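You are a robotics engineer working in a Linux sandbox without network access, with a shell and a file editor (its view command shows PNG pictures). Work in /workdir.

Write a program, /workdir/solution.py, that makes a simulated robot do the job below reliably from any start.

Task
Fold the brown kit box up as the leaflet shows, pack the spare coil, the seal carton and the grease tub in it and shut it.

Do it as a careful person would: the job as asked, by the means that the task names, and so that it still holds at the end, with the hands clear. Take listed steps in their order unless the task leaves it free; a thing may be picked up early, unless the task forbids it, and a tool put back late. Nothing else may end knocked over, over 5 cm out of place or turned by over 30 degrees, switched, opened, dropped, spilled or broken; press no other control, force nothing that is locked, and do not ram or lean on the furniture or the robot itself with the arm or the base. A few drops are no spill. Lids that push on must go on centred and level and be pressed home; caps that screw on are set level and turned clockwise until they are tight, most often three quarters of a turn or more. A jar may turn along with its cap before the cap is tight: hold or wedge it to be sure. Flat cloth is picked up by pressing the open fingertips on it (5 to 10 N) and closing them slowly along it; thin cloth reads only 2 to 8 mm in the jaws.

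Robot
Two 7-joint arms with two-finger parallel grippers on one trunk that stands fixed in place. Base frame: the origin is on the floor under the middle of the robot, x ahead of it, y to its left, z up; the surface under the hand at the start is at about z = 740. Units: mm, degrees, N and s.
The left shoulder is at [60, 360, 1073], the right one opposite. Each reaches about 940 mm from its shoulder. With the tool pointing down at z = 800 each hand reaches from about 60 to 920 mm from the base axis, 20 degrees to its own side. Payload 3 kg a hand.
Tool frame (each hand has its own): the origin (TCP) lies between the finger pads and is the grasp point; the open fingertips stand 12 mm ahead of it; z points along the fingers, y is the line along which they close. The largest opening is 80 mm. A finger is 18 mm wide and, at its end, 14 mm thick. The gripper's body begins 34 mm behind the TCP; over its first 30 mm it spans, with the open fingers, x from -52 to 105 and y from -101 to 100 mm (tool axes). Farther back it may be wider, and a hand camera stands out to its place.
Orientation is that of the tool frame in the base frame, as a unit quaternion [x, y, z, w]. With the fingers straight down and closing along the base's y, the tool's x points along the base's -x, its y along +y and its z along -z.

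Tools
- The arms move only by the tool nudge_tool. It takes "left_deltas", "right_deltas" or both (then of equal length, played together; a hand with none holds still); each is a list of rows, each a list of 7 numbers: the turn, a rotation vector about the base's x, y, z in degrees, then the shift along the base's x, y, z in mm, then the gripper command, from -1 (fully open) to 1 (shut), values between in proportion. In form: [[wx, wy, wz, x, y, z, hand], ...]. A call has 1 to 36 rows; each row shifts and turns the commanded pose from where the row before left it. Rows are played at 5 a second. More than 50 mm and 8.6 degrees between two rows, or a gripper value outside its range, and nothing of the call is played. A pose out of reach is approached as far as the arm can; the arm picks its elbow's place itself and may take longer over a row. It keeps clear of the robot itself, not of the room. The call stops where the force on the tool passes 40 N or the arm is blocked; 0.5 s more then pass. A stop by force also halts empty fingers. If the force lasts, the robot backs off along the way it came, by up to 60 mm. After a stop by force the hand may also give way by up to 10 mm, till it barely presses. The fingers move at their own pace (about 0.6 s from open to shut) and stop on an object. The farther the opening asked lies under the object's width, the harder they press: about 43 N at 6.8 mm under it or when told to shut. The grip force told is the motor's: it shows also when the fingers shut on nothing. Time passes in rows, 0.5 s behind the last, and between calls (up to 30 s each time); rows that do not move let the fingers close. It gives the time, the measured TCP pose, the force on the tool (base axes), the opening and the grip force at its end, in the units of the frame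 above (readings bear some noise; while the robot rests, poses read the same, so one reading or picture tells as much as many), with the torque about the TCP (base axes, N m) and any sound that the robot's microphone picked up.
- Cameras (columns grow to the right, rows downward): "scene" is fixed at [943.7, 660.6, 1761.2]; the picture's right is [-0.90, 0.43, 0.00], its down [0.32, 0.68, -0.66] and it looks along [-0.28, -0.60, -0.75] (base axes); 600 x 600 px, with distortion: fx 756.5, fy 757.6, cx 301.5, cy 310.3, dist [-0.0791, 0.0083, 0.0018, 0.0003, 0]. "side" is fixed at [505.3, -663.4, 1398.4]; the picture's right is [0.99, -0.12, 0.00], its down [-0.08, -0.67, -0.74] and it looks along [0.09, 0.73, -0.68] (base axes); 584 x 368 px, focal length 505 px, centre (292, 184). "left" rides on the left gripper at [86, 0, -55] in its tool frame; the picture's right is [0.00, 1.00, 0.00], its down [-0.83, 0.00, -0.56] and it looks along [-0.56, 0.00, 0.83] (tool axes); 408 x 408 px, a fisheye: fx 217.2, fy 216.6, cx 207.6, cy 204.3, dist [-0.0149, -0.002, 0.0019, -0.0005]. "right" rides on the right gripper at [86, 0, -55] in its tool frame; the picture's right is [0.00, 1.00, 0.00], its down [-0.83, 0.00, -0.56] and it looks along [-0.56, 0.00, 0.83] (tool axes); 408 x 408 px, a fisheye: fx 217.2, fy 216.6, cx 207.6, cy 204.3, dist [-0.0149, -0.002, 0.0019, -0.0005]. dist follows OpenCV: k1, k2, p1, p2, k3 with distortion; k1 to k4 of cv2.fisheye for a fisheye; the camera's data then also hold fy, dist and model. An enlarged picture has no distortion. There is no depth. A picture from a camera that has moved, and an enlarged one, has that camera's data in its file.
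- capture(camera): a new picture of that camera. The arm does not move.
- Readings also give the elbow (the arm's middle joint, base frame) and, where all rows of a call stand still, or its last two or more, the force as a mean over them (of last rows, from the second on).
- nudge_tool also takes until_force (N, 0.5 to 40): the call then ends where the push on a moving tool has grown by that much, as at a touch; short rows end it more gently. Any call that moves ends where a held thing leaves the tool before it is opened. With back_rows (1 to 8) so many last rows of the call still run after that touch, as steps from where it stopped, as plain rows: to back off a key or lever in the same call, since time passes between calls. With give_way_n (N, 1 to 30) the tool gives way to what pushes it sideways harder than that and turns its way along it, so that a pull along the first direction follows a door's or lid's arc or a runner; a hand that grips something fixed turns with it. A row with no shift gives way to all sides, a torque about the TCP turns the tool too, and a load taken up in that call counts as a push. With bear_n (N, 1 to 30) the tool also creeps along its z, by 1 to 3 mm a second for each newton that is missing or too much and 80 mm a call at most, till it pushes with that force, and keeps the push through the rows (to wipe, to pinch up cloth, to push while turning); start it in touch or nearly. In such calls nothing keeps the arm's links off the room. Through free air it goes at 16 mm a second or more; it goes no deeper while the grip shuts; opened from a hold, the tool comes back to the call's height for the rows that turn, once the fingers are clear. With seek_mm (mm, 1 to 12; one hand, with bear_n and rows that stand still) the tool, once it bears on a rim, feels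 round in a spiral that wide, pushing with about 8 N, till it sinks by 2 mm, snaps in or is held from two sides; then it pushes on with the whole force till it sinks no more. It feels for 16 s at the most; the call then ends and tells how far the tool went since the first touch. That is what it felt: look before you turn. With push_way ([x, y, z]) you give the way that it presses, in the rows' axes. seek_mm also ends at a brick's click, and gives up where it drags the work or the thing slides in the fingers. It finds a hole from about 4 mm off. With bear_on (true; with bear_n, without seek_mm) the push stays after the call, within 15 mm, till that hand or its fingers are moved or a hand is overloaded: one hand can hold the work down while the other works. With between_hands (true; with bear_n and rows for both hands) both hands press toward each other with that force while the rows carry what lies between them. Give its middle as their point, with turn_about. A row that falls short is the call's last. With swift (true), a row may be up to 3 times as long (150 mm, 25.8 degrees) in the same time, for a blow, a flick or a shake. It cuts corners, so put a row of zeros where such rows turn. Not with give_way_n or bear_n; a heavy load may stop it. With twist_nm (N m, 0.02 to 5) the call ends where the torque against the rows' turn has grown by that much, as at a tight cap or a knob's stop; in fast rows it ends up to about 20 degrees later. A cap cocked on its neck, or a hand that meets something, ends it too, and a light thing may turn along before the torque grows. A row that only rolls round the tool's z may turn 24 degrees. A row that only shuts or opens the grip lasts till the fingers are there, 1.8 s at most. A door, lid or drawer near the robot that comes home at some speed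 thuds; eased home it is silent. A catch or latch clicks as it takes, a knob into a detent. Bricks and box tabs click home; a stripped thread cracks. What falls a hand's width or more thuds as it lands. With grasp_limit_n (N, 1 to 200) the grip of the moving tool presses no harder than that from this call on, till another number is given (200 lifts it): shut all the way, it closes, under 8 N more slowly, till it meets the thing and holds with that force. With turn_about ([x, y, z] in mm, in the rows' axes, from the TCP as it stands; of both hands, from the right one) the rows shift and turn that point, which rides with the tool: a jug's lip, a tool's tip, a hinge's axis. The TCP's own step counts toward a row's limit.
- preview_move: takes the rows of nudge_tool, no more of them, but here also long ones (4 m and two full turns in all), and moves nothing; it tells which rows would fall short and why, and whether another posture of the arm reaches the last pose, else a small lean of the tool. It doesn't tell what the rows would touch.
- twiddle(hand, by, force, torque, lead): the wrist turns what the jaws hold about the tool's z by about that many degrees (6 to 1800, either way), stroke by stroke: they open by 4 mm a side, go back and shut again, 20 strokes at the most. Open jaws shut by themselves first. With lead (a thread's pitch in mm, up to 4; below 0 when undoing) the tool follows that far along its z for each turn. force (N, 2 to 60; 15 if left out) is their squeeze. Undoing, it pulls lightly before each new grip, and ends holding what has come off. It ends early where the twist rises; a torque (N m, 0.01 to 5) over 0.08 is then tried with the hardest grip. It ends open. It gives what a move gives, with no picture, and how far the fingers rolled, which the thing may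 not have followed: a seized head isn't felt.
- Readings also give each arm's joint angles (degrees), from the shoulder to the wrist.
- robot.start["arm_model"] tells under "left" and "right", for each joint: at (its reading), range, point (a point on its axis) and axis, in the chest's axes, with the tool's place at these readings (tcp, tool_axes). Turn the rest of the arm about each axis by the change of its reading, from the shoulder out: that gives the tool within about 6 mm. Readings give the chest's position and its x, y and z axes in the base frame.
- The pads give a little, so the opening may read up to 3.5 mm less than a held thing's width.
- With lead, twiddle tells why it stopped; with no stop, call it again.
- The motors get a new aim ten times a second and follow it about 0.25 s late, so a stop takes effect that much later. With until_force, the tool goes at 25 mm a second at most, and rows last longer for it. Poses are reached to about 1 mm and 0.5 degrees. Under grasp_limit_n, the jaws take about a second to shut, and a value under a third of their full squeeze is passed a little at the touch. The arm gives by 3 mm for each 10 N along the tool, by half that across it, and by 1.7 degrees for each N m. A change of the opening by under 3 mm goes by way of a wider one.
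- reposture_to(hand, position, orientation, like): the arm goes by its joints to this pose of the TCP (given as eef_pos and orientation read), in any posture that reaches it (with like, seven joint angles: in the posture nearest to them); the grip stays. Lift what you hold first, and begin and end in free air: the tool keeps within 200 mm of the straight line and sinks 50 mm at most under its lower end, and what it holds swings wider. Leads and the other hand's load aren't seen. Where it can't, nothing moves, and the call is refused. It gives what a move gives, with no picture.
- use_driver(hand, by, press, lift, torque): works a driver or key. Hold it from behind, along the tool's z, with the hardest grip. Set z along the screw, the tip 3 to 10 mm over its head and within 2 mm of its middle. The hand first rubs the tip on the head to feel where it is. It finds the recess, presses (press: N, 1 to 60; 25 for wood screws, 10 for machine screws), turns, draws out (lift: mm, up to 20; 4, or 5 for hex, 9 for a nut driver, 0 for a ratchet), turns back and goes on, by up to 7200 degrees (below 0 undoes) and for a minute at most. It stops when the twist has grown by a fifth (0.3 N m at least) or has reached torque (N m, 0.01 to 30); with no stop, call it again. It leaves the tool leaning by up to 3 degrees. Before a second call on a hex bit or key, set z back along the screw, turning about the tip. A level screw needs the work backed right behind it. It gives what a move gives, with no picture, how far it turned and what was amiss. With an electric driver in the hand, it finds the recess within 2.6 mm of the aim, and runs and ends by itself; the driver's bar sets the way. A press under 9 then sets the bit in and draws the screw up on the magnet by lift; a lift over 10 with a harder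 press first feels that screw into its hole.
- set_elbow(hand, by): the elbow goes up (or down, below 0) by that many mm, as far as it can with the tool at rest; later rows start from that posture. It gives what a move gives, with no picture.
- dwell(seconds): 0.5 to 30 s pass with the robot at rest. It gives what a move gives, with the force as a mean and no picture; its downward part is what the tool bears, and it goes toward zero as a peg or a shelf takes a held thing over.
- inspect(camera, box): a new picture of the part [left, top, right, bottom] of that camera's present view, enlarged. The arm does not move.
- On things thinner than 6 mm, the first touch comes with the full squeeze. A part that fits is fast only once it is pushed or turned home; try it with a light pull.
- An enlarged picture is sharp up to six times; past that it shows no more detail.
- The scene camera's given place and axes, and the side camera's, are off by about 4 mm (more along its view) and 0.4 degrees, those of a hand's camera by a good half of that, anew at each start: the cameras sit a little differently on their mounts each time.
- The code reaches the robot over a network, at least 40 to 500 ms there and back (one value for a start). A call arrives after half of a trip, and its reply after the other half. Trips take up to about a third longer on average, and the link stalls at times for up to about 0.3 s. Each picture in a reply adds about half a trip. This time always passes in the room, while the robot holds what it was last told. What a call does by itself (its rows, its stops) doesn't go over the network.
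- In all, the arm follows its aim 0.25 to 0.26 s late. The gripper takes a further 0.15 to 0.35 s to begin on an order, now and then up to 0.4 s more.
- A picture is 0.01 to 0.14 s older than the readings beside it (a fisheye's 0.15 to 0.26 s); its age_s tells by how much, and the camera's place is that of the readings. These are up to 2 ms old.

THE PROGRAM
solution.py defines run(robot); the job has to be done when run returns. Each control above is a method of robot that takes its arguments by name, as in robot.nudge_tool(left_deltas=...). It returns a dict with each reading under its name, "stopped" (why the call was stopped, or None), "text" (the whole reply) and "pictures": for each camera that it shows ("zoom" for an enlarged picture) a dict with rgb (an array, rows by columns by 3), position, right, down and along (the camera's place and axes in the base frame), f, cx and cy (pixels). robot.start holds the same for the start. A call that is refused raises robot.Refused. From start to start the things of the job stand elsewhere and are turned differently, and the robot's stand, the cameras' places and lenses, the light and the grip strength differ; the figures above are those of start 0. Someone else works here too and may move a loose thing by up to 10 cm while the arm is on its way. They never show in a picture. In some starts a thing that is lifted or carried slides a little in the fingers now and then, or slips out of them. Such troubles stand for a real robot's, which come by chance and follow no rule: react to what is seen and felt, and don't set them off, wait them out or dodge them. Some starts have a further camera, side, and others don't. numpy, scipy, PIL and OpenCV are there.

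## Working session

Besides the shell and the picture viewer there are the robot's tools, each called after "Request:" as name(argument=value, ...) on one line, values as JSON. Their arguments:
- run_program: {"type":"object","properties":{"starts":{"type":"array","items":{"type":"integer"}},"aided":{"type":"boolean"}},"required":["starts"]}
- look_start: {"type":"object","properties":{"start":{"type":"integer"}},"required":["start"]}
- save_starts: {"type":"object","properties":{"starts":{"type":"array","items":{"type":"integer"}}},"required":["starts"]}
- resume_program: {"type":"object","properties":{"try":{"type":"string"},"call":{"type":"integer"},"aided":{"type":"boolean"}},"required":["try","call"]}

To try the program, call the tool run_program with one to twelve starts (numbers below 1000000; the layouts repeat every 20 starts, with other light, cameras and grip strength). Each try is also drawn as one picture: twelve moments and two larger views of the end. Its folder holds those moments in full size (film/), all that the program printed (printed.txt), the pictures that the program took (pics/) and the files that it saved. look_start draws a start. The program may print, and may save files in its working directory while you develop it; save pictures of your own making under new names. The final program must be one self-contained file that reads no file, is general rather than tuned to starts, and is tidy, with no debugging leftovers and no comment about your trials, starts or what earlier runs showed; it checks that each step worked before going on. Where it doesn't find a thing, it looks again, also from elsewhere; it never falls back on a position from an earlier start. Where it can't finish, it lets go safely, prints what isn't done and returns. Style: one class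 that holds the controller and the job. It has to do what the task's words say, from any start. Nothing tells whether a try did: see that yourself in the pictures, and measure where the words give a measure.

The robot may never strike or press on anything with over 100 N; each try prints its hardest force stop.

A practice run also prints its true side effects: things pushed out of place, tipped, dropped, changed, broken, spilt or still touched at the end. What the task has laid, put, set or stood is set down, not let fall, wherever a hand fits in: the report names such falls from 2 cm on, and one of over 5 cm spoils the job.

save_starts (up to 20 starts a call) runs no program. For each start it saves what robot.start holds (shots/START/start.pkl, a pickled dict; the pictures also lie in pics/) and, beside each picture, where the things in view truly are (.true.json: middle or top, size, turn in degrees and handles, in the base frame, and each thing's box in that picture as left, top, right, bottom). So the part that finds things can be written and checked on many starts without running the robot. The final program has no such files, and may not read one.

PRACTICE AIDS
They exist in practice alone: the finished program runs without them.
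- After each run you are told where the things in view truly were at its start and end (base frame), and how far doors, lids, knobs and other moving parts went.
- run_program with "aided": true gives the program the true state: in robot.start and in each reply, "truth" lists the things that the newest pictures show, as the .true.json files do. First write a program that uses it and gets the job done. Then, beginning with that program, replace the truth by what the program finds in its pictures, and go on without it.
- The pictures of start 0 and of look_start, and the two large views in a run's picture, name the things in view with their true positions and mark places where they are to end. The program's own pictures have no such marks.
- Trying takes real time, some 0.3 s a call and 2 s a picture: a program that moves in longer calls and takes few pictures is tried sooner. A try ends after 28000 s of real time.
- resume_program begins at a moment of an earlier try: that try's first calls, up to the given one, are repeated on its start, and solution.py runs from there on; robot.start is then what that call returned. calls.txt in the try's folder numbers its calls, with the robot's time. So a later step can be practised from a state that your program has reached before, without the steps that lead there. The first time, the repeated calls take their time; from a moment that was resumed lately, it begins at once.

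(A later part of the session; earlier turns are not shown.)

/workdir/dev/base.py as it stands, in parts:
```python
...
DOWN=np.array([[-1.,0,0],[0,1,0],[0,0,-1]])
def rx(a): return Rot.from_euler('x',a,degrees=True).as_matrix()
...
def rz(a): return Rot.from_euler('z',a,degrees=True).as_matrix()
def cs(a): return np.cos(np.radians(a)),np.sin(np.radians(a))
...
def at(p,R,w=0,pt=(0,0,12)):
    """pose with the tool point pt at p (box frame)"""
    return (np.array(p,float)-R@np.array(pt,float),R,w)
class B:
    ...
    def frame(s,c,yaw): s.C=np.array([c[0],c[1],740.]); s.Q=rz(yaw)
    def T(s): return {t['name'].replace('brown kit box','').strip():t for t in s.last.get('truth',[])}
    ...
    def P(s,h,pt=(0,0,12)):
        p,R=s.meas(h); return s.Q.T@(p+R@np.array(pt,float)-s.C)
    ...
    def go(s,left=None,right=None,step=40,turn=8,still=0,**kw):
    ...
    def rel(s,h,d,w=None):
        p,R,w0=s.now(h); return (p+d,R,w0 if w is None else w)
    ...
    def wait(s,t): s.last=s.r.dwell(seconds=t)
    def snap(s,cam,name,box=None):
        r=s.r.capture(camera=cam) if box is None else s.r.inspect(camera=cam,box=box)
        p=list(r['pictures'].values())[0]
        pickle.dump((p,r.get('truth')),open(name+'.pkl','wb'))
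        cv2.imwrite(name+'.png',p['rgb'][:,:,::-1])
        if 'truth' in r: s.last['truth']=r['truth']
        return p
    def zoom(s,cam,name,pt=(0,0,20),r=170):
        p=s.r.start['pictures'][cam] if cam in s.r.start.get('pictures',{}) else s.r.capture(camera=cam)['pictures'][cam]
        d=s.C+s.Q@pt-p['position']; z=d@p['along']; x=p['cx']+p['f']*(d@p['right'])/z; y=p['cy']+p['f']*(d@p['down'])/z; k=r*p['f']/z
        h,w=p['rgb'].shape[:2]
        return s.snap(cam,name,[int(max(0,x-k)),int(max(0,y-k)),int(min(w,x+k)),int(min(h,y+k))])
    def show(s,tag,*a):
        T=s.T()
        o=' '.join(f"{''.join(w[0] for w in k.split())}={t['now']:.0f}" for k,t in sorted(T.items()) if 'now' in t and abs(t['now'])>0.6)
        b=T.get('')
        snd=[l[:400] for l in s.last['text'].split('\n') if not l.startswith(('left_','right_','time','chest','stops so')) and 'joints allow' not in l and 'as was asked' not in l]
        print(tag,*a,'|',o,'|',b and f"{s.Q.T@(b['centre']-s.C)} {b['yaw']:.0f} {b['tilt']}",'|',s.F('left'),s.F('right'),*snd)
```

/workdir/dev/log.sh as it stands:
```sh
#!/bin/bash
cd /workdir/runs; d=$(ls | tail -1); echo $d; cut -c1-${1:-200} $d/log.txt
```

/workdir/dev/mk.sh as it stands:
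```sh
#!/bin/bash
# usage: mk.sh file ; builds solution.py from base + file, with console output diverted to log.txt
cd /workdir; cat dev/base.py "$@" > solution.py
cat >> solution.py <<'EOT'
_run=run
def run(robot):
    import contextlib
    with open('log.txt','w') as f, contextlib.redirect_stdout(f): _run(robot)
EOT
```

```bash
cd /workdir; cat > dev/e.py <<'EOF'
def run(robot):
    b=B(robot); b.frame([551,-33],-11.4)
    RL=rx(-25)@rz(-90)@DOWN
    b.go(at((-15,100,150),RL),at((20,-150,100),DOWN))
    b.go(at((-15,45,12),RL),step=15)
    b.go(at((-15,45,-5),RL),step=2,until_force=3)
    b.go(b.rel('left',[0,0,-12]),step=1.5,still=3); b.show('hold',b.P('left'))
    for RR,w,tip,F in ((DOWN,0,(0,14,12),10),(rx(2.6)@DOWN,80,(0,-40,12),12)):
        A=lambda v,z: at((20,v,z),RR,w,tip)
        b.go(right=A(-130,15),still=4);b.go(right=A(-130,4)); b.go(right=A(-130,-0.3),step=1,still=3); b.show('table',b.P('right',tip))
        b.go(right=b.rel('right',[0,4,0]),step=1,still=3)
        for k in range(12):
            b.go(right=b.rel('right',[0,1.5,0]),step=.5,still=3); b.show('edge',b.P('right',tip))
            if b.F('right')[1]<-F: break
        for k in range(14):
            b.go(right=b.rel('right',[0,0.05*k+.1,1.5]),step=5,still=4)
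            b.show(f'up',b.P('right',tip))
            if b.F('right')[1]>-1.5: break
        if b.T()['right side']['now']>8: break
EOF
dev/mk.sh dev/e.py
```

```text
(no output)
```

Request:
run_program(starts=[0], aided=true)

```text
start 0: the program ran to its end; ended at 54 s after 27 calls; force stops 0; side effects: kit box is still touched; kit box right side is still touched; picture: runs/017_start0/film.png
truly, at the start (base frame, mm): brown kit box middle [551.0, -33.0, 741.0], turned -101.0 degrees; spare coil middle [527.0, 181.0, 754.0], turned 120.0 degrees; brown kit box inside top [553.0, -34.0, 743.0], turned -101.0 degrees; seal carton middle [693.0, 196.0, 753.0], turned 73.0 degrees; grease tub middle [635.0, -268.0, 754.0], turned 151.0 degrees; brown kit box right side middle [530.0, -134.0, 741.0], turned to 0.0 degrees (shut 90.0, open 0.0); brown kit box right back ear middle [619.0, -152.0, 741.0], turned to 0.0 degrees (shut 90.0, open 0.0); brown kit box right front ear middle [440.0, -116.0, 741.0], turned to -0.0 degrees (shut 90.0, open 0.0); brown kit box right lid wing middle [708.0, -160.0, 741.0], turned to 0.0 degrees (shut 90.0, open 0.0); locating ring middle [538.0, 402.0, 745.0], turned 90.0 degrees; sprue bush middle [628.0, 407.0, 761.0], turned -90.0 degrees; brown kit box left front ear middle [481.0, 86.0, 741.0], turned to -0.0 degrees (shut 90.0, open 0.0); brown kit box back wall middle [640.0, -51.0, 741.0], turned to -0.0 degrees (shut 90.0, open 0.0); brown kit box left side middle [572.0, 68.0, 741.0], turned to 0.0 degrees (shut 90.0, open 0.0); spacer block middle [443.0, 457.0, 757.0], turned -90.0 degrees; lifting eye middle [688.0, 407.0, 773.0], turned -90.0 degrees
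truly, at the end (base frame, mm): brown kit box middle [554.0, -32.0, 741.0], turned -101.0 degrees; spare coil middle [527.0, 181.0, 754.0], turned 120.0 degrees; brown kit box inside top [555.0, -32.0, 743.0], turned -101.0 degrees; seal carton middle [693.0, 196.0, 753.0], turned 73.0 degrees; grease tub middle [635.0, -268.0, 754.0], turned 151.0 degrees; brown kit box right side middle [534.0, -131.0, 751.0], turned to 26.9 degrees (shut 90.0, open 0.0); brown kit box left side middle [574.0, 69.0, 741.0], turned to 0.1 degrees (shut 90.0, open 0.0); brown kit box right back ear middle [622.0, -148.0, 751.0], turned to 0.0 degrees (shut 90.0, open 0.0); brown kit box front wall middle [465.0, -14.0, 742.0], turned to 0.0 degrees (shut 90.0, open 0.0); brown kit box left front ear middle [483.0, 88.0, 742.0], turned to 0.0 degrees (shut 90.0, open 0.0); brown kit box wall top middle [440.0, -9.0, 742.0], turned to -0.0 degrees (shut 90.0, open 0.0); brown kit box right front ear middle [443.0, -112.0, 751.0], turned to -0.0 degrees (shut 90.0, open 0.0); brown kit box left back ear middle [662.0, 51.0, 742.0], turned to 0.1 degrees (shut 90.0, open 0.0); brown kit box back wall middle [643.0, -50.0, 741.0], turned to 0.1 degrees (shut 90.0, open 0.0); brown kit box inner wall middle [416.0, -4.0, 742.0], turned to -0.0 degrees (shut 90.0, open 0.0); brown kit box right lid wing middle [711.0, -158.0, 742.0], turned to -0.0 degrees (shut 90.0, open 0.0)
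truly, parts that move: brown kit box right side turns from 90 (shut) to 0 (open) degrees: 0 at the start, 0 to 26.9 on the way, 26.9 at the end; brown kit box right back ear turns from 90 (shut) to 0 (open) degrees: 0 at the start, 0 to 0 on the way, 0 at the end; brown kit box right front ear turns from 90 (shut) to 0 (open) degrees: -0 at the start, -0 to -0 on the way, -0 at the end; brown kit box right lid wing turns from 90 (shut) to 0 (open) degrees: 0 at the start, 0 to 0 on the way, -0 at the end; brown kit box left front ear turns from 90 (shut) to 0 (open) degrees: -0 at the start, -0 to -0 on the way, 0 at the end; brown kit box back wall turns from 90 (shut) to 0 (open) degrees: -0 at the start, -0 to 0.1 on the way, 0.1 at the end; brown kit box left side turns from 90 (shut) to 0 (open) degrees: 0 at the start, 0 to 0.1 on the way, 0.1 at the end; brown kit box left back ear turns from 90 (shut) to 0 (open) degrees: 0 at the start, 0 to 0.1 on the way, 0.1 at the end
```

```bash
/workdir/dev/log.sh 500
```

```text
017_start0
hold [-14.4  45.7   6.3] |  | [ 1.2 -0.8  1. ] -102 0 | [-5.7  0.3 25.1] [ 0.2 -0.3 -0.4]
table [  19.7 -129.5    0.2] |  | [ 1.2 -0.8  1. ] -102 0 | [-5.9  0.5 24.5] [-1.  -0.4  1.1]
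edge [  18.2 -124.4    0.4] |  | [ 1.2 -0.8  1. ] -102 0 | [-4.9  0.6 25.1] [ 1.4 -0.6  1.6]
edge [  18.4 -124.3    0.4] |  | [ 1.2 -0.8  1. ] -102 0 | [-6.3  0.7 24.9] [-0.1 -3.3  3. ]
edge [  18.4 -124.     0.3] |  | [ 1.2 -0.8  1. ] -102 0 | [-4.5 -0.2 24.4] [-1.1 -7.5  4.5]
edge [  18.5 -123.9    0.3] |  | [ 1.2 -0.8  1. ] -102 0 | [-4.6 -0.1 23.9] [-1.1 -9.2  4.5]
edge [  18.9 -123.5    0.3] |  | [ 1.2 -0.8  1. ] -101 0 | [-5.7  0.8 25.3] [ -0.5 -13.2   5.3]
up [  20.1 -122.4    0.5] |  | [2.  0.4 1. ] -101 0 | [-4.7  1.2 24.3] [ 1.8 -9.4 -0.5]
up [  20.1 -122.3    1.8] | rs=2 | [2.  0.4 1. ] -101 0 | [-2.9  2.9 23.6] [ 1.7 -8.9 -0.7]
up [  20.1 -122.4    2.5] | rs=3 | [2.  0.4 1. ] -101 0 | [-4.2  2.6 24.5] [ 2.  -7.8 -1.2]
up [  20.1 -121.7    4.7] | rs=6 | [1.8 1.4 1. ] -101 0 | [-3.8  3.2 24.2] [ 3.1 -6.7 -1.7]
up [  19.9 -121.5    5.2] | rs=7 | [1.8 1.4 1. ] -101 0 | [-4.5  2.7 24. ] [ 1.8 -7.7 -1.7]
up [  19.8 -121.4    6.7] | rs=9 | [1.8 1.4 1. ] -101 0 | [-4.4  3.9 24. ] [ 1.6 -8.  -1.9]
up [  19.9 -121.     8. ] | rs=10 | [1.8 1.4 1. ] -101 0 | [-3.6  3.1 24.5] [ 1.4 -8.7 -1.2]
up [  20.2 -120.8    9.3] | rs=12 | [1.8 1.4 1. ] -101 0 | [-4.1  4.  24.6] [ 0.6 -8.9 -1.8]
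up [  20.  -120.6   10.7] | rs=14 | [1.8 1.4 1. ] -101 0 | [-4.1  4.2 24.8] [ 1.3 -7.4 -1.7]
up [  20.  -120.1   12.2] | rs=16 | [2.7 1.6 1. ] -101 0 | [-4.7  4.6 23.9] [ 2.  -9.6 -1.6]
up [  20.1 -119.5   13.8] | rs=18 | [2.7 1.6 1. ] -101 0 | [-4.2  4.  24. ] [  2.1 -10.6  -1.6]
up [  20.1 -118.7   15.6] | rs=21 | [2.7 1.6 1. ] -101 0 | [-3.5  5.2 24.3] [ 3.7 -9.4 -1.6]
up [  20.  -117.8   17.7] | rs=24 | [2.7 1.6 1. ] -101 0 | [-4.   4.8 24.6] [ 3.1 -9.7 -0.1]
up [  20.  -116.6   19.9] | rs=27 | [2.7 1.6 1. ] -101 0 | [-4.6  5.3 23.7] [  2.3 -11.1   1. ]
```

```bash
cd /workdir; cat > dev/e.py <<'EOF'
def run(robot):
    b=B(robot); b.frame([553,-32],-11.2); b.w={'left':0,'right':0}
    tip=(0,13,12)
    A=lambda v,z,t=0: at((20,v,z),rx(t)@DOWN,0,tip)
    b.show('0',b.P('right',tip))
    for v,z in ((-114,22),(-111,24),(-107,27),(-103,28),(-115,15),(-130,15),(-130,5),(-110,5),(-105,15),(-100,22),(-95,25),(-130,25),(-90,25),(-130,25),(-85,25),(-130,25),(-80,25),(-130,25)):
        b.go(right=A(v,z),step=3,still=6); b.show('push',b.P('right',tip))
    for i in range(3): b.wait(10); b.show('wait')
    b.zoom('scene','s')
EOF
dev/mk.sh dev/e.py
```

```text
(no output)
```

Request:
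resume_program(try="017_start0", call=27, aided=true)

```text
start 0: the program ran to its end; ended at 152 s after 23 calls; force stops 0; side effects: kit box is still touched; picture: runs/018_start0/film.png
truly, at the start (base frame, mm): brown kit box middle [551.0, -33.0, 741.0], turned -101.0 degrees; spare coil middle [527.0, 181.0, 754.0], turned 120.0 degrees; brown kit box inside top [553.0, -34.0, 743.0], turned -101.0 degrees; seal carton middle [693.0, 196.0, 753.0], turned 73.0 degrees; grease tub middle [635.0, -268.0, 754.0], turned 151.0 degrees; brown kit box right side middle [530.0, -134.0, 741.0], turned to 0.0 degrees (shut 90.0, open 0.0); brown kit box right back ear middle [619.0, -152.0, 741.0], turned to 0.0 degrees (shut 90.0, open 0.0); brown kit box right front ear middle [440.0, -116.0, 741.0], turned to -0.0 degrees (shut 90.0, open 0.0); brown kit box right lid wing middle [708.0, -160.0, 741.0], turned to 0.0 degrees (shut 90.0, open 0.0); locating ring middle [538.0, 402.0, 745.0], turned 90.0 degrees; sprue bush middle [628.0, 407.0, 761.0], turned -90.0 degrees; brown kit box left front ear middle [481.0, 86.0, 741.0], turned to -0.0 degrees (shut 90.0, open 0.0); brown kit box back wall middle [640.0, -51.0, 741.0], turned to -0.0 degrees (shut 90.0, open 0.0); brown kit box left side middle [572.0, 68.0, 741.0], turned to 0.0 degrees (shut 90.0, open 0.0); spacer block middle [443.0, 457.0, 757.0], turned -90.0 degrees; lifting eye middle [688.0, 407.0, 773.0], turned -90.0 degrees
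truly, at the end (base frame, mm): brown kit box middle [557.0, -32.0, 741.0], turned -100.0 degrees; spare coil middle [527.0, 181.0, 754.0], turned 120.0 degrees; brown kit box inside top [559.0, -32.0, 743.0], turned -100.0 degrees; seal carton middle [693.0, 196.0, 753.0], turned 73.0 degrees; grease tub middle [635.0, -268.0, 754.0], turned 151.0 degrees; brown kit box right side middle [541.0, -126.0, 758.0], turned to 48.5 degrees (shut 90.0, open 0.0); brown kit box left side middle [574.0, 70.0, 742.0], turned to 0.1 degrees (shut 90.0, open 0.0); brown kit box front wall middle [467.0, -17.0, 742.0], turned to 0.1 degrees (shut 90.0, open 0.0); brown kit box right back ear middle [630.0, -141.0, 757.0], turned to 0.0 degrees (shut 90.0, open 0.0); brown kit box left front ear middle [483.0, 85.0, 742.0], turned to 0.0 degrees (shut 90.0, open 0.0); brown kit box wall top middle [443.0, -13.0, 742.0], turned to -0.0 degrees (shut 90.0, open 0.0); brown kit box right front ear middle [450.0, -111.0, 758.0], turned to -0.0 degrees (shut 90.0, open 0.0); brown kit box back wall middle [647.0, -47.0, 741.0], turned to 0.1 degrees (shut 90.0, open 0.0); brown kit box left back ear middle [663.0, 55.0, 742.0], turned to 0.1 degrees (shut 90.0, open 0.0); brown kit box inner wall middle [419.0, -8.0, 742.0], turned to -0.0 degrees (shut 90.0, open 0.0); brown kit box right lid wing middle [718.0, -153.0, 742.0], turned to -0.0 degrees (shut 90.0, open 0.0)
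truly, parts that move: brown kit box right side turns from 90 (shut) to 0 (open) degrees: 0 at the start, 0 to 89.5 on the way, 48.5 at the end; brown kit box right back ear turns from 90 (shut) to 0 (open) degrees: 0 at the start, 0 to 0 on the way, 0 at the end; brown kit box right front ear turns from 90 (shut) to 0 (open) degrees: -0 at the start, -0 to -0 on the way, -0 at the end; brown kit box right lid wing turns from 90 (shut) to 0 (open) degrees: 0 at the start, 0 to 0 on the way, -0 at the end; brown kit box left front ear turns from 90 (shut) to 0 (open) degrees: -0 at the start, -0 to -0 on the way, 0 at the end; brown kit box back wall turns from 90 (shut) to 0 (open) degrees: -0 at the start, -0 to 0.1 on the way, 0.1 at the end; brown kit box left side turns from 90 (shut) to 0 (open) degrees: 0 at the start, 0 to 0.1 on the way, 0.1 at the end; brown kit box left back ear turns from 90 (shut) to 0 (open) degrees: 0 at the start, 0 to 0.1 on the way, 0.1 at the end
```

```bash
/workdir/dev/log.sh 500
```

```text
018_start0
0 [  17.9 -119.2   19.6] | rs=26 | [1.  0.2 1. ] -101 0 | [-3.8  4.8 23.7] [ 2.8 -9.1 -0.1]
push [  20.  -115.    23.5] | rs=33 | [1.8 1.4 1. ] -101 0 | [-4.   7.2 23.7] [  0.7 -13.    4.1]
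push [  20.4 -112.5   26.7] | rs=38 | [1.8 1.4 1. ] -101 0 | [-4.   7.5 24.9] [  0.3 -14.7   6.8]
push [  20.3 -109.    30.7] | rs=46 | [1.8 1.4 1. ] -101 0 | [-3.6  7.3 24.7] [  0.8 -14.1   8.2]
push [  20.6 -104.3   34.2] | rs=53 | [1.6 2.4 1. ] -101 0 | [-2.4  8.4 23.1] [ -1.3 -14.5  13.1]
push [  20.9 -116.8   18.5] | rs=25 | [1.6 2.4 1. ] -100 0 | [-3.5  8.5 24.3] [  2.1 -14.5   6.8]
push [  18.9 -125.9   15.3] | rs=21 | [1.6 2.4 1. ] -101 0 | [-3.4  7.2 24.4] [-0.7 -0.4 -0.9]
push [  19.8 -130.2    6.7] | rs=21 | [1.8 1.4 1. ] -101 0 | [-3.4  6.6 24.2] [-0.8  0.1  0.3]
push [  21.5 -115.7    7.1] | rs=23 | [2.6 2.5 1. ] -100 0 | [-2.   7.8 23.6] [ -0.1 -15.3   5.3]
push [  21.4 -109.    18.6] | rs=43 | [2.6 2.5 1. ] -100 0 | [-2.6  7.5 24.5] [ -0.3 -12.2   8. ]
push [  21.3 -102.6   25. ] | rs=56 | [2.6 2.5 1. ] -100 0 | [-1.6  8.2 23.9] [ 0.8 -8.3  7.2]
push [ 21.4 -95.4  28.6] | rs=68 | [2.6 2.5 1. ] -100 0 | [-1.4  7.3 24. ] [-1.6 -6.6  6.5]
push [  19.6 -130.7   23.4] | rs=34 | [2.6 2.5 1. ] -100 0 | [-2.8  7.  23.6] [-0.  -0.5  0. ]
push [ 21.8 -91.3  29. ] | rs=74 | [3.5 2.7 1. ] -100 0 | [-1.8  7.3 24. ] [ 1.2 -4.9  4.6]
push [  19.4 -131.    26.3] | rs=39 | [3.5 2.7 1. ] -100 0 | [-1.5  5.7 23.9] [-0.8 -0.1  1. ]
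push [ 20.3 -85.4  27.8] | rs=83 | [3.7 1.8 1. ] -100 0 | [-1.9  7.1 22.4] [ 1.4 -2.3  2.1]
push [  19.5 -127.5   26.3] | rs=44 | [3.7 1.8 1. ] -100 0 | [-1.1  5.9 23.8] [-0.1 -0.1 -0.3]
push [ 21.2 -81.   27.1] | rs=90 | [3.7 1.8 1. ] -100 0 | [-0.3  5.7 22.9] [ 0.1 -3.7  2.8]
push [  20.3 -131.    26.3] | rs=48 | [3.7 1.8 1. ] -100 0 | [-1.8  5.1 21.8] [0.2 0.5 0.6]
wait | rs=48 | [3.7 1.8 1. ] -100 0 | [-0.1  4.9 23.1] [ 0.   0.5 -0.1]
wait | rs=48 | [3.9 0.8 1. ] -100 0 | [-0.3  3.9 22.5] [-0.2 -0.1 -0.3]
wait | rs=48 | [3.9 0.8 1. ] -100 0 | [-0.9  4.1 23.2] [-0.  -0.4 -0.2]
```

```bash
cd /workdir; cat > dev/e.py <<'EOF'
def run(robot):
    b=B(robot); b.frame([557,-32],-10.2); b.w={'left':0,'right':0}
    tip=(-9,0,12); R=rz(90)@DOWN
    A=lambda v,z,t=0: at((0,v,z),R,0,tip)
    def arc(a,r=34):
        c,s=cs(a); return A(-81.5-r*c-1.4*s,1.4+r*s-1.4*c)
    b.go(right=A(-135,30))
    b.go(right=A(-100,30),step=5)
    for m in (105,120,135,150,160,170):
        b.go(right=[arc(a) for a in range(85,m+1,5)],step=5,still=6); b.show('push',m,b.P('right',tip))
        if m==135:
            b.go(right=[arc(a) for a in range(m,55,-10)]+[A(-115,34)],step=8); b.show('rel')
            b.go(right=[arc(a) for a in range(85,m+1,5)],step=5,still=6); b.wait(20); b.show('held')
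        b.go(right=[arc(a) for a in range(m,55,-10)]+[A(-115,34)],step=8); b.show('rel')
    b.wait(20); b.show('wait')
    b.go(right=A(-135,90))
    b.zoom('scene','s')
    b.snap('left','l'); b.zoom('side','d')
EOF
dev/mk.sh dev/e.py
```

```text
(no output)
```

Request:
resume_program(try="018_start0", call=50, aided=true)

```text
start 0: the program ran to its end; ended at 260 s after 24 calls; force stops 0; side effects: kit box is still touched; picture: runs/019_start0/film.png
truly, at the start (base frame, mm): brown kit box middle [551.0, -33.0, 741.0], turned -101.0 degrees; spare coil middle [527.0, 181.0, 754.0], turned 120.0 degrees; brown kit box inside top [553.0, -34.0, 743.0], turned -101.0 degrees; seal carton middle [693.0, 196.0, 753.0], turned 73.0 degrees; grease tub middle [635.0, -268.0, 754.0], turned 151.0 degrees; brown kit box right side middle [530.0, -134.0, 741.0], turned to 0.0 degrees (shut 90.0, open 0.0); brown kit box right back ear middle [619.0, -152.0, 741.0], turned to 0.0 degrees (shut 90.0, open 0.0); brown kit box right front ear middle [440.0, -116.0, 741.0], turned to -0.0 degrees (shut 90.0, open 0.0); brown kit box right lid wing middle [708.0, -160.0, 741.0], turned to 0.0 degrees (shut 90.0, open 0.0); locating ring middle [538.0, 402.0, 745.0], turned 90.0 degrees; sprue bush middle [628.0, 407.0, 761.0], turned -90.0 degrees; brown kit box left front ear middle [481.0, 86.0, 741.0], turned to -0.0 degrees (shut 90.0, open 0.0); brown kit box back wall middle [640.0, -51.0, 741.0], turned to -0.0 degrees (shut 90.0, open 0.0); brown kit box left side middle [572.0, 68.0, 741.0], turned to 0.0 degrees (shut 90.0, open 0.0); spacer block middle [443.0, 457.0, 757.0], turned -90.0 degrees; lifting eye middle [688.0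, 407.0, 773.0], turned -90.0 degrees
truly, at the end (base frame, mm): brown kit box middle [557.0, -32.0, 741.0], turned -99.0 degrees; spare coil middle [527.0, 181.0, 754.0], turned 120.0 degrees; seal carton middle [693.0, 196.0, 753.0], turned 73.0 degrees; grease tub middle [635.0, -268.0, 754.0], turned 151.0 degrees; brown kit box left side middle [574.0, 70.0, 742.0], turned to 0.2 degrees (shut 90.0, open 0.0); brown kit box front wall middle [468.0, -18.0, 742.0], turned to 0.1 degrees (shut 90.0, open 0.0); brown kit box left front ear middle [482.0, 84.0, 742.0], turned to 0.0 degrees (shut 90.0, open 0.0); brown kit box right side middle [544.0, -112.0, 763.0], turned to 92.3 degrees (shut 90.0, open 0.0); brown kit box wall top middle [443.0, -14.0, 742.0], turned to -0.0 degrees (shut 90.0, open 0.0); brown kit box back wall middle [647.0, -47.0, 742.0], turned to 0.1 degrees (shut 90.0, open 0.0); brown kit box left back ear middle [663.0, 55.0, 742.0], turned to 0.2 degrees (shut 90.0, open 0.0); brown kit box right front ear middle [455.0, -113.0, 764.0], turned to -35.6 degrees (shut 90.0, open 0.0); brown kit box right back ear middle [626.0, -140.0, 763.0], turned to -37.6 degrees (shut 90.0, open 0.0); brown kit box inner wall middle [419.0, -10.0, 742.0], turned to -0.0 degrees (shut 90.0, open 0.0); brown kit box lid middle [731.0, -61.0, 742.0], turned to -0.1 degrees (shut 90.0, open 0.0); brown kit box left lid wing middle [749.0, 31.0, 742.0], turned to 0.0 degrees (shut 90.0, open 0.0)
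truly, parts that move: brown kit box right side turns from 90 (shut) to 0 (open) degrees: 0 at the start, 0 to 159.4 on the way, 92.3 at the end; brown kit box right back ear turns from 90 (shut) to 0 (open) degrees: 0 at the start, -74.1 to 0 on the way, -37.6 at the end; brown kit box right front ear turns from 90 (shut) to 0 (open) degrees: -0 at the start, -69.6 to -0 on the way, -35.6 at the end; brown kit box right lid wing turns from 90 (shut) to 0 (open) degrees: 0 at the start, 0 to 0 on the way, -0 at the end; brown kit box left front ear turns from 90 (shut) to 0 (open) degrees: -0 at the start, -0 to -0 on the way, 0 at the end; brown kit box back wall turns from 90 (shut) to 0 (open) degrees: -0 at the start, -0 to 0.1 on the way, 0.1 at the end; brown kit box left side turns from 90 (shut) to 0 (open) degrees: 0 at the start, 0 to 0.2 on the way, 0.2 at the end; brown kit box front wall turns from 90 (shut) to 0 (open) degrees: 0 at the start, 0 to 0.1 on the way, 0.1 at the end
```

```bash
/workdir/dev/log.sh 500
```

```text
019_start0
push 105 [ -0.7 -74.3  34.4] | rs=104 | [0. 0. 1.] -99 0 | [ 1.1  3.1 22.9] [-0.  -3.8 -0.2]
rel | rs=56 | [0. 0. 1.] -99 0 | [-0.7  3.9 22.5] [ 0.2 -0.2  0.5]
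push 120 [ -0.9 -66.5  32.1] | rs=118 | [0. 0. 1.] -99 0 | [-0.4  3.6 23.3] [ 0.9 -3.4  2.2]
rel | rs=64 | [0. 0. 1.] -99 0 | [ 0.1  3.9 22.6] [0.4 0.2 0. ]
push 135 [  1.1 -59.2  27.5] | rs=133 | [0. 0. 1.] -99 0 | [ 1.1  2.4 22.7] [-1.  -2.4  1.2]
rel | rs=74 | [0. 0. 1.] -99 0 | [ 0.1  3.5 23.2] [-0.4 -0.1  0.2]
held | rs=134 | [0. 0. 1.] -99 0 | [ 0.6  3.2 23.9] [-0.1 -1.8  0.9]
rel | rs=80 | [0. 0. 1.] -99 0 | [ 0.7  2.4 22.1] [-0.3 -0.6 -0.5]
push 150 [ -0.9 -54.8  24.1] | rbe=-18 rfe=-18 rs=143 | [0. 0. 1.] -99 0 | [ 0.6  3.  22.7] [-2.1 -4.6  8.5]
rel | rbe=-5 rfe=-5 rs=83 | [0. 0. 1.] -99 0 | [ 0.   3.9 23.9] [-1.4 -0.2  0.5]
push 160 [ -0.3 -50.9  18.3] | rbe=-54 rfe=-54 rs=154 | [0. 0. 1.] -99 0 | [ 0.8  2.1 22.3] [ 0.1 -7.3  8.3]
rel | rbe=-26 rfe=-26 rs=88 | [0. 0. 1.] -99 0 | [ 0.4  3.1 22.2] [ 0.4 -0.1 -1.2]
push 170 [  0.6 -49.1  15.2] | rbe=-74 rfe=-70 rs=159 | [0. 0. 1.] -99 0 | [ 1.1  2.2 22.1] [-3.2 -8.7 15.7]
rel | rbe=-38 rfe=-36 rs=92 | [0. 0. 1.] -99 0 | [ 1.   3.1 22.9] [-0.7  0.2  0. ]
wait | rbe=-38 rfe=-36 rs=92 | [0. 0. 1.] -99 0 | [ 0.7  2.6 22. ] [-0.3  0.5  0.3]
```

```bash
cd /workdir; cat > dev/e.py <<'EOF'
import time
def run(robot):
    b=B(robot); b.frame([557,-32],-10.2); b.w={'left':0,'right':0}
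    tip=(-9,0,12); R=rz(90)@DOWN
    A=lambda v,z,t=0: at((0,v,z),R,0,tip)
    def arc(a,r=34):
        c,s=cs(a); return A(-81.5-r*c-1.4*s,1.4+r*s-1.4*c)
    b.go(right=A(-135,30))
    b.go(right=A(-100,30),step=5)
    m=120
    for t in (0,0,0,0,10,10,30,30,60,120,240):
        b.go(right=[arc(a) for a in range(85,m+1,5)],step=5)
        t0=time.time()
        for k in range(0,t,30): b.wait(min(30,t-k))
        b.show('held',t,round(time.time()-t0,1))
        b.go(right=[arc(a) for a in range(m,55,-10)]+[A(-115,34)],step=8); b.show('rel')
    for k in range(3): b.wait(30); b.show('wait')
    for m in (85,70,55):
        pass
EOF
dev/mk.sh dev/e.py
```

```text
(no output)
```

Request:
resume_program(try="018_start0", call=50, aided=true)

```text
start 0: the program ran to its end; ended at 829 s after 45 calls; force stops 0; side effects: kit box is still touched; picture: runs/020_start0/film.png
truly, at the start (base frame, mm): brown kit box middle [551.0, -33.0, 741.0], turned -101.0 degrees; spare coil middle [527.0, 181.0, 754.0], turned 120.0 degrees; brown kit box inside top [553.0, -34.0, 743.0], turned -101.0 degrees; seal carton middle [693.0, 196.0, 753.0], turned 73.0 degrees; grease tub middle [635.0, -268.0, 754.0], turned 151.0 degrees; brown kit box right side middle [530.0, -134.0, 741.0], turned to 0.0 degrees (shut 90.0, open 0.0); brown kit box right back ear middle [619.0, -152.0, 741.0], turned to 0.0 degrees (shut 90.0, open 0.0); brown kit box right front ear middle [440.0, -116.0, 741.0], turned to -0.0 degrees (shut 90.0, open 0.0); brown kit box right lid wing middle [708.0, -160.0, 741.0], turned to 0.0 degrees (shut 90.0, open 0.0); locating ring middle [538.0, 402.0, 745.0], turned 90.0 degrees; sprue bush middle [628.0, 407.0, 761.0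], turned -90.0 degrees; brown kit box left front ear middle [481.0, 86.0, 741.0], turned to -0.0 degrees (shut 90.0, open 0.0); brown kit box back wall middle [640.0, -51.0, 741.0], turned to -0.0 degrees (shut 90.0, open 0.0); brown kit box left side middle [572.0, 68.0, 741.0], turned to 0.0 degrees (shut 90.0, open 0.0); spacer block middle [443.0, 457.0, 757.0], turned -90.0 degrees; lifting eye middle [688.0, 407.0, 773.0], turned -90.0 degrees
truly, at the end (base frame, mm): brown kit box middle [557.0, -33.0, 741.0], turned -99.0 degrees; spare coil middle [527.0, 181.0, 754.0], turned 120.0 degrees; brown kit box inside top [559.0, -33.0, 743.0], turned -99.0 degrees; seal carton middle [693.0, 196.0, 753.0], turned 73.0 degrees; grease tub middle [635.0, -268.0, 754.0], turned 151.0 degrees; brown kit box right side middle [543.0, -120.0, 762.0], turned to 72.2 degrees (shut 90.0, open 0.0); brown kit box left side middle [574.0, 69.0, 742.0], turned to 0.3 degrees (shut 90.0, open 0.0); brown kit box front wall middle [467.0, -18.0, 742.0], turned to 0.1 degrees (shut 90.0, open 0.0); brown kit box left front ear middle [482.0, 84.0, 742.0], turned to 0.0 degrees (shut 90.0, open 0.0); brown kit box right front ear middle [451.0, -105.0, 762.0], turned to 0.0 degrees (shut 90.0, open 0.0); brown kit box right back ear middle [632.0, -134.0, 762.0], turned to 0.0 degrees (shut 90.0, open 0.0); brown kit box wall top middle [443.0, -14.0, 742.0], turned to -0.1 degrees (shut 90.0, open 0.0); brown kit box back wall middle [647.0, -47.0, 741.0], turned to 0.1 degrees (shut 90.0, open 0.0); brown kit box left back ear middle [662.0, 54.0, 742.0], turned to 0.2 degrees (shut 90.0, open 0.0); brown kit box inner wall middle [419.0, -10.0, 742.0], turned to -0.0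 degrees (shut 90.0, open 0.0); brown kit box right lid wing middle [719.0, -153.0, 742.0], turned to -0.0 degrees (shut 90.0, open 0.0)
truly, parts that move: brown kit box right side turns from 90 (shut) to 0 (open) degrees: 0 at the start, 0 to 122.2 on the way, 72.2 at the end; brown kit box right back ear turns from 90 (shut) to 0 (open) degrees: 0 at the start, 0 to 0 on the way, 0 at the end; brown kit box right front ear turns from 90 (shut) to 0 (open) degrees: -0 at the start, -0 to -0 on the way, 0 at the end; brown kit box right lid wing turns from 90 (shut) to 0 (open) degrees: 0 at the start, 0 to 0 on the way, -0 at the end; brown kit box left front ear turns from 90 (shut) to 0 (open) degrees: -0 at the start, -0 to -0 on the way, 0 at the end; brown kit box back wall turns from 90 (shut) to 0 (open) degrees: -0 at the start, -0 to 0.1 on the way, 0.1 at the end; brown kit box left side turns from 90 (shut) to 0 (open) degrees: 0 at the start, 0 to 0.3 on the way, 0.3 at the end; brown kit box front wall turns from 90 (shut) to 0 (open) degrees: 0.1 at the start, 0.1 to 0.1 on the way, 0.1 at the end
```

```bash
/workdir/dev/log.sh 500
```

```text
020_start0
held 0 0.0 | rs=119 | [0. 0. 1.] -99 0 | [ 0.1  3.1 22.8] [ 1.6 -2.   1.1]
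rel | rs=61 | [0. 0. 1.] -99 0 | [-0.4  4.2 21.9] [-0.5 -0.4 -0.2]
held 0 0.0 | rs=118 | [0. 0. 1.] -99 0 | [-0.5  3.6 22.7] [-0.7 -2.2  0.6]
rel | rs=64 | [0. 0. 1.] -99 0 | [-0.6  4.2 23.5] [-0.1 -0.2 -1.2]
held 0 0.0 | rs=118 | [0. 0. 1.] -99 0 | [ 0.9  3.7 22.7] [ 0.5 -4.   0.7]
rel | rs=66 | [0. 0. 1.] -99 0 | [-0.   4.  22.9] [ 0.2 -0.6 -0.1]
held 0 0.0 | rs=119 | [0. 0. 1.] -99 0 | [ 0.4  3.4 24.3] [ 0.3 -2.6  1.6]
rel | rs=67 | [0. 0. 1.] -99 0 | [ 0.6  3.4 23.9] [-0.2  0.3 -0.5]
held 10 6.2 | rs=118 | [0. 0. 1.] -99 0 | [ 0.1  3.3 23. ] [ 0.6 -3.5  2.2]
rel | rs=70 | [0. 0. 1.] -99 0 | [ 0.8  4.2 23.5] [0.  0.4 0.2]
held 10 6.6 | rs=122 | [0. 0. 1.] -99 0 | [ 0.4  3.4 22. ] [ 1.8 -2.6  0.5]
rel | rs=72 | [0. 0. 1.] -99 0 | [-0.3  3.  23.3] [-1.  -0.6  0.1]
held 30 19.2 | rs=117 | [0. 0. 1.] -99 0 | [ 0.2  2.5 21.7] [ 0.2 -2.8  0.3]
rel | rs=72 | [0. 0. 1.] -99 0 | [-0.8  3.7 23. ] [ 0.2 -0.2  0.2]
held 30 19.1 | rs=120 | [0. 0. 1.] -99 0 | [-0.6  1.9 22.9] [ 0.2 -2.8  0.6]
rel | rs=72 | [0. 0. 1.] -99 0 | [-0.2  2.8 21.9] [-0.2  0.5 -0.2]
held 60 40.7 | rs=119 | [0. 0. 1.] -99 0 | [ 0.3  2.4 23. ] [ 0.9 -2.2  0.3]
rel | rs=72 | [0. 0. 1.] -99 0 | [-0.6  3.  22.7] [-0.3  0.2  0. ]
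held 120 91.7 | rs=119 | [0. 0. 1.] -99 0 | [ 0.2  1.9 23.3] [ 0.5 -1.4  0.5]
rel | rs=72 | [0. 0. 1.] -99 0 | [-0.5  2.9 24. ] [ 0.6  0.6 -0.2]
held 240 170.5 | rs=118 | [0. 0. 1.] -99 0 | [-0.7  1.1 23.7] [-0.6 -1.8  0.5]
rel | rs=72 | [0. 0. 1.] -99 0 | [-0.5  2.3 23.7] [ 0.2 -0.4  0.5]
wait | rs=72 | [0. 0. 1.] -99 0 | [-0.4  1.  23.5] [-0.3  0.4 -0.2]
wait | rs=72 | [ 0.2 -1.   1. ] -99 0 | [ 1.1  1.  22.8] [-0.1  0.4 -0.3]
wait | rs=72 | [ 0.2 -1.   1. ] -99 0 | [-0.5  1.6 23.4] [-0.1 -0.2  0.3]
```

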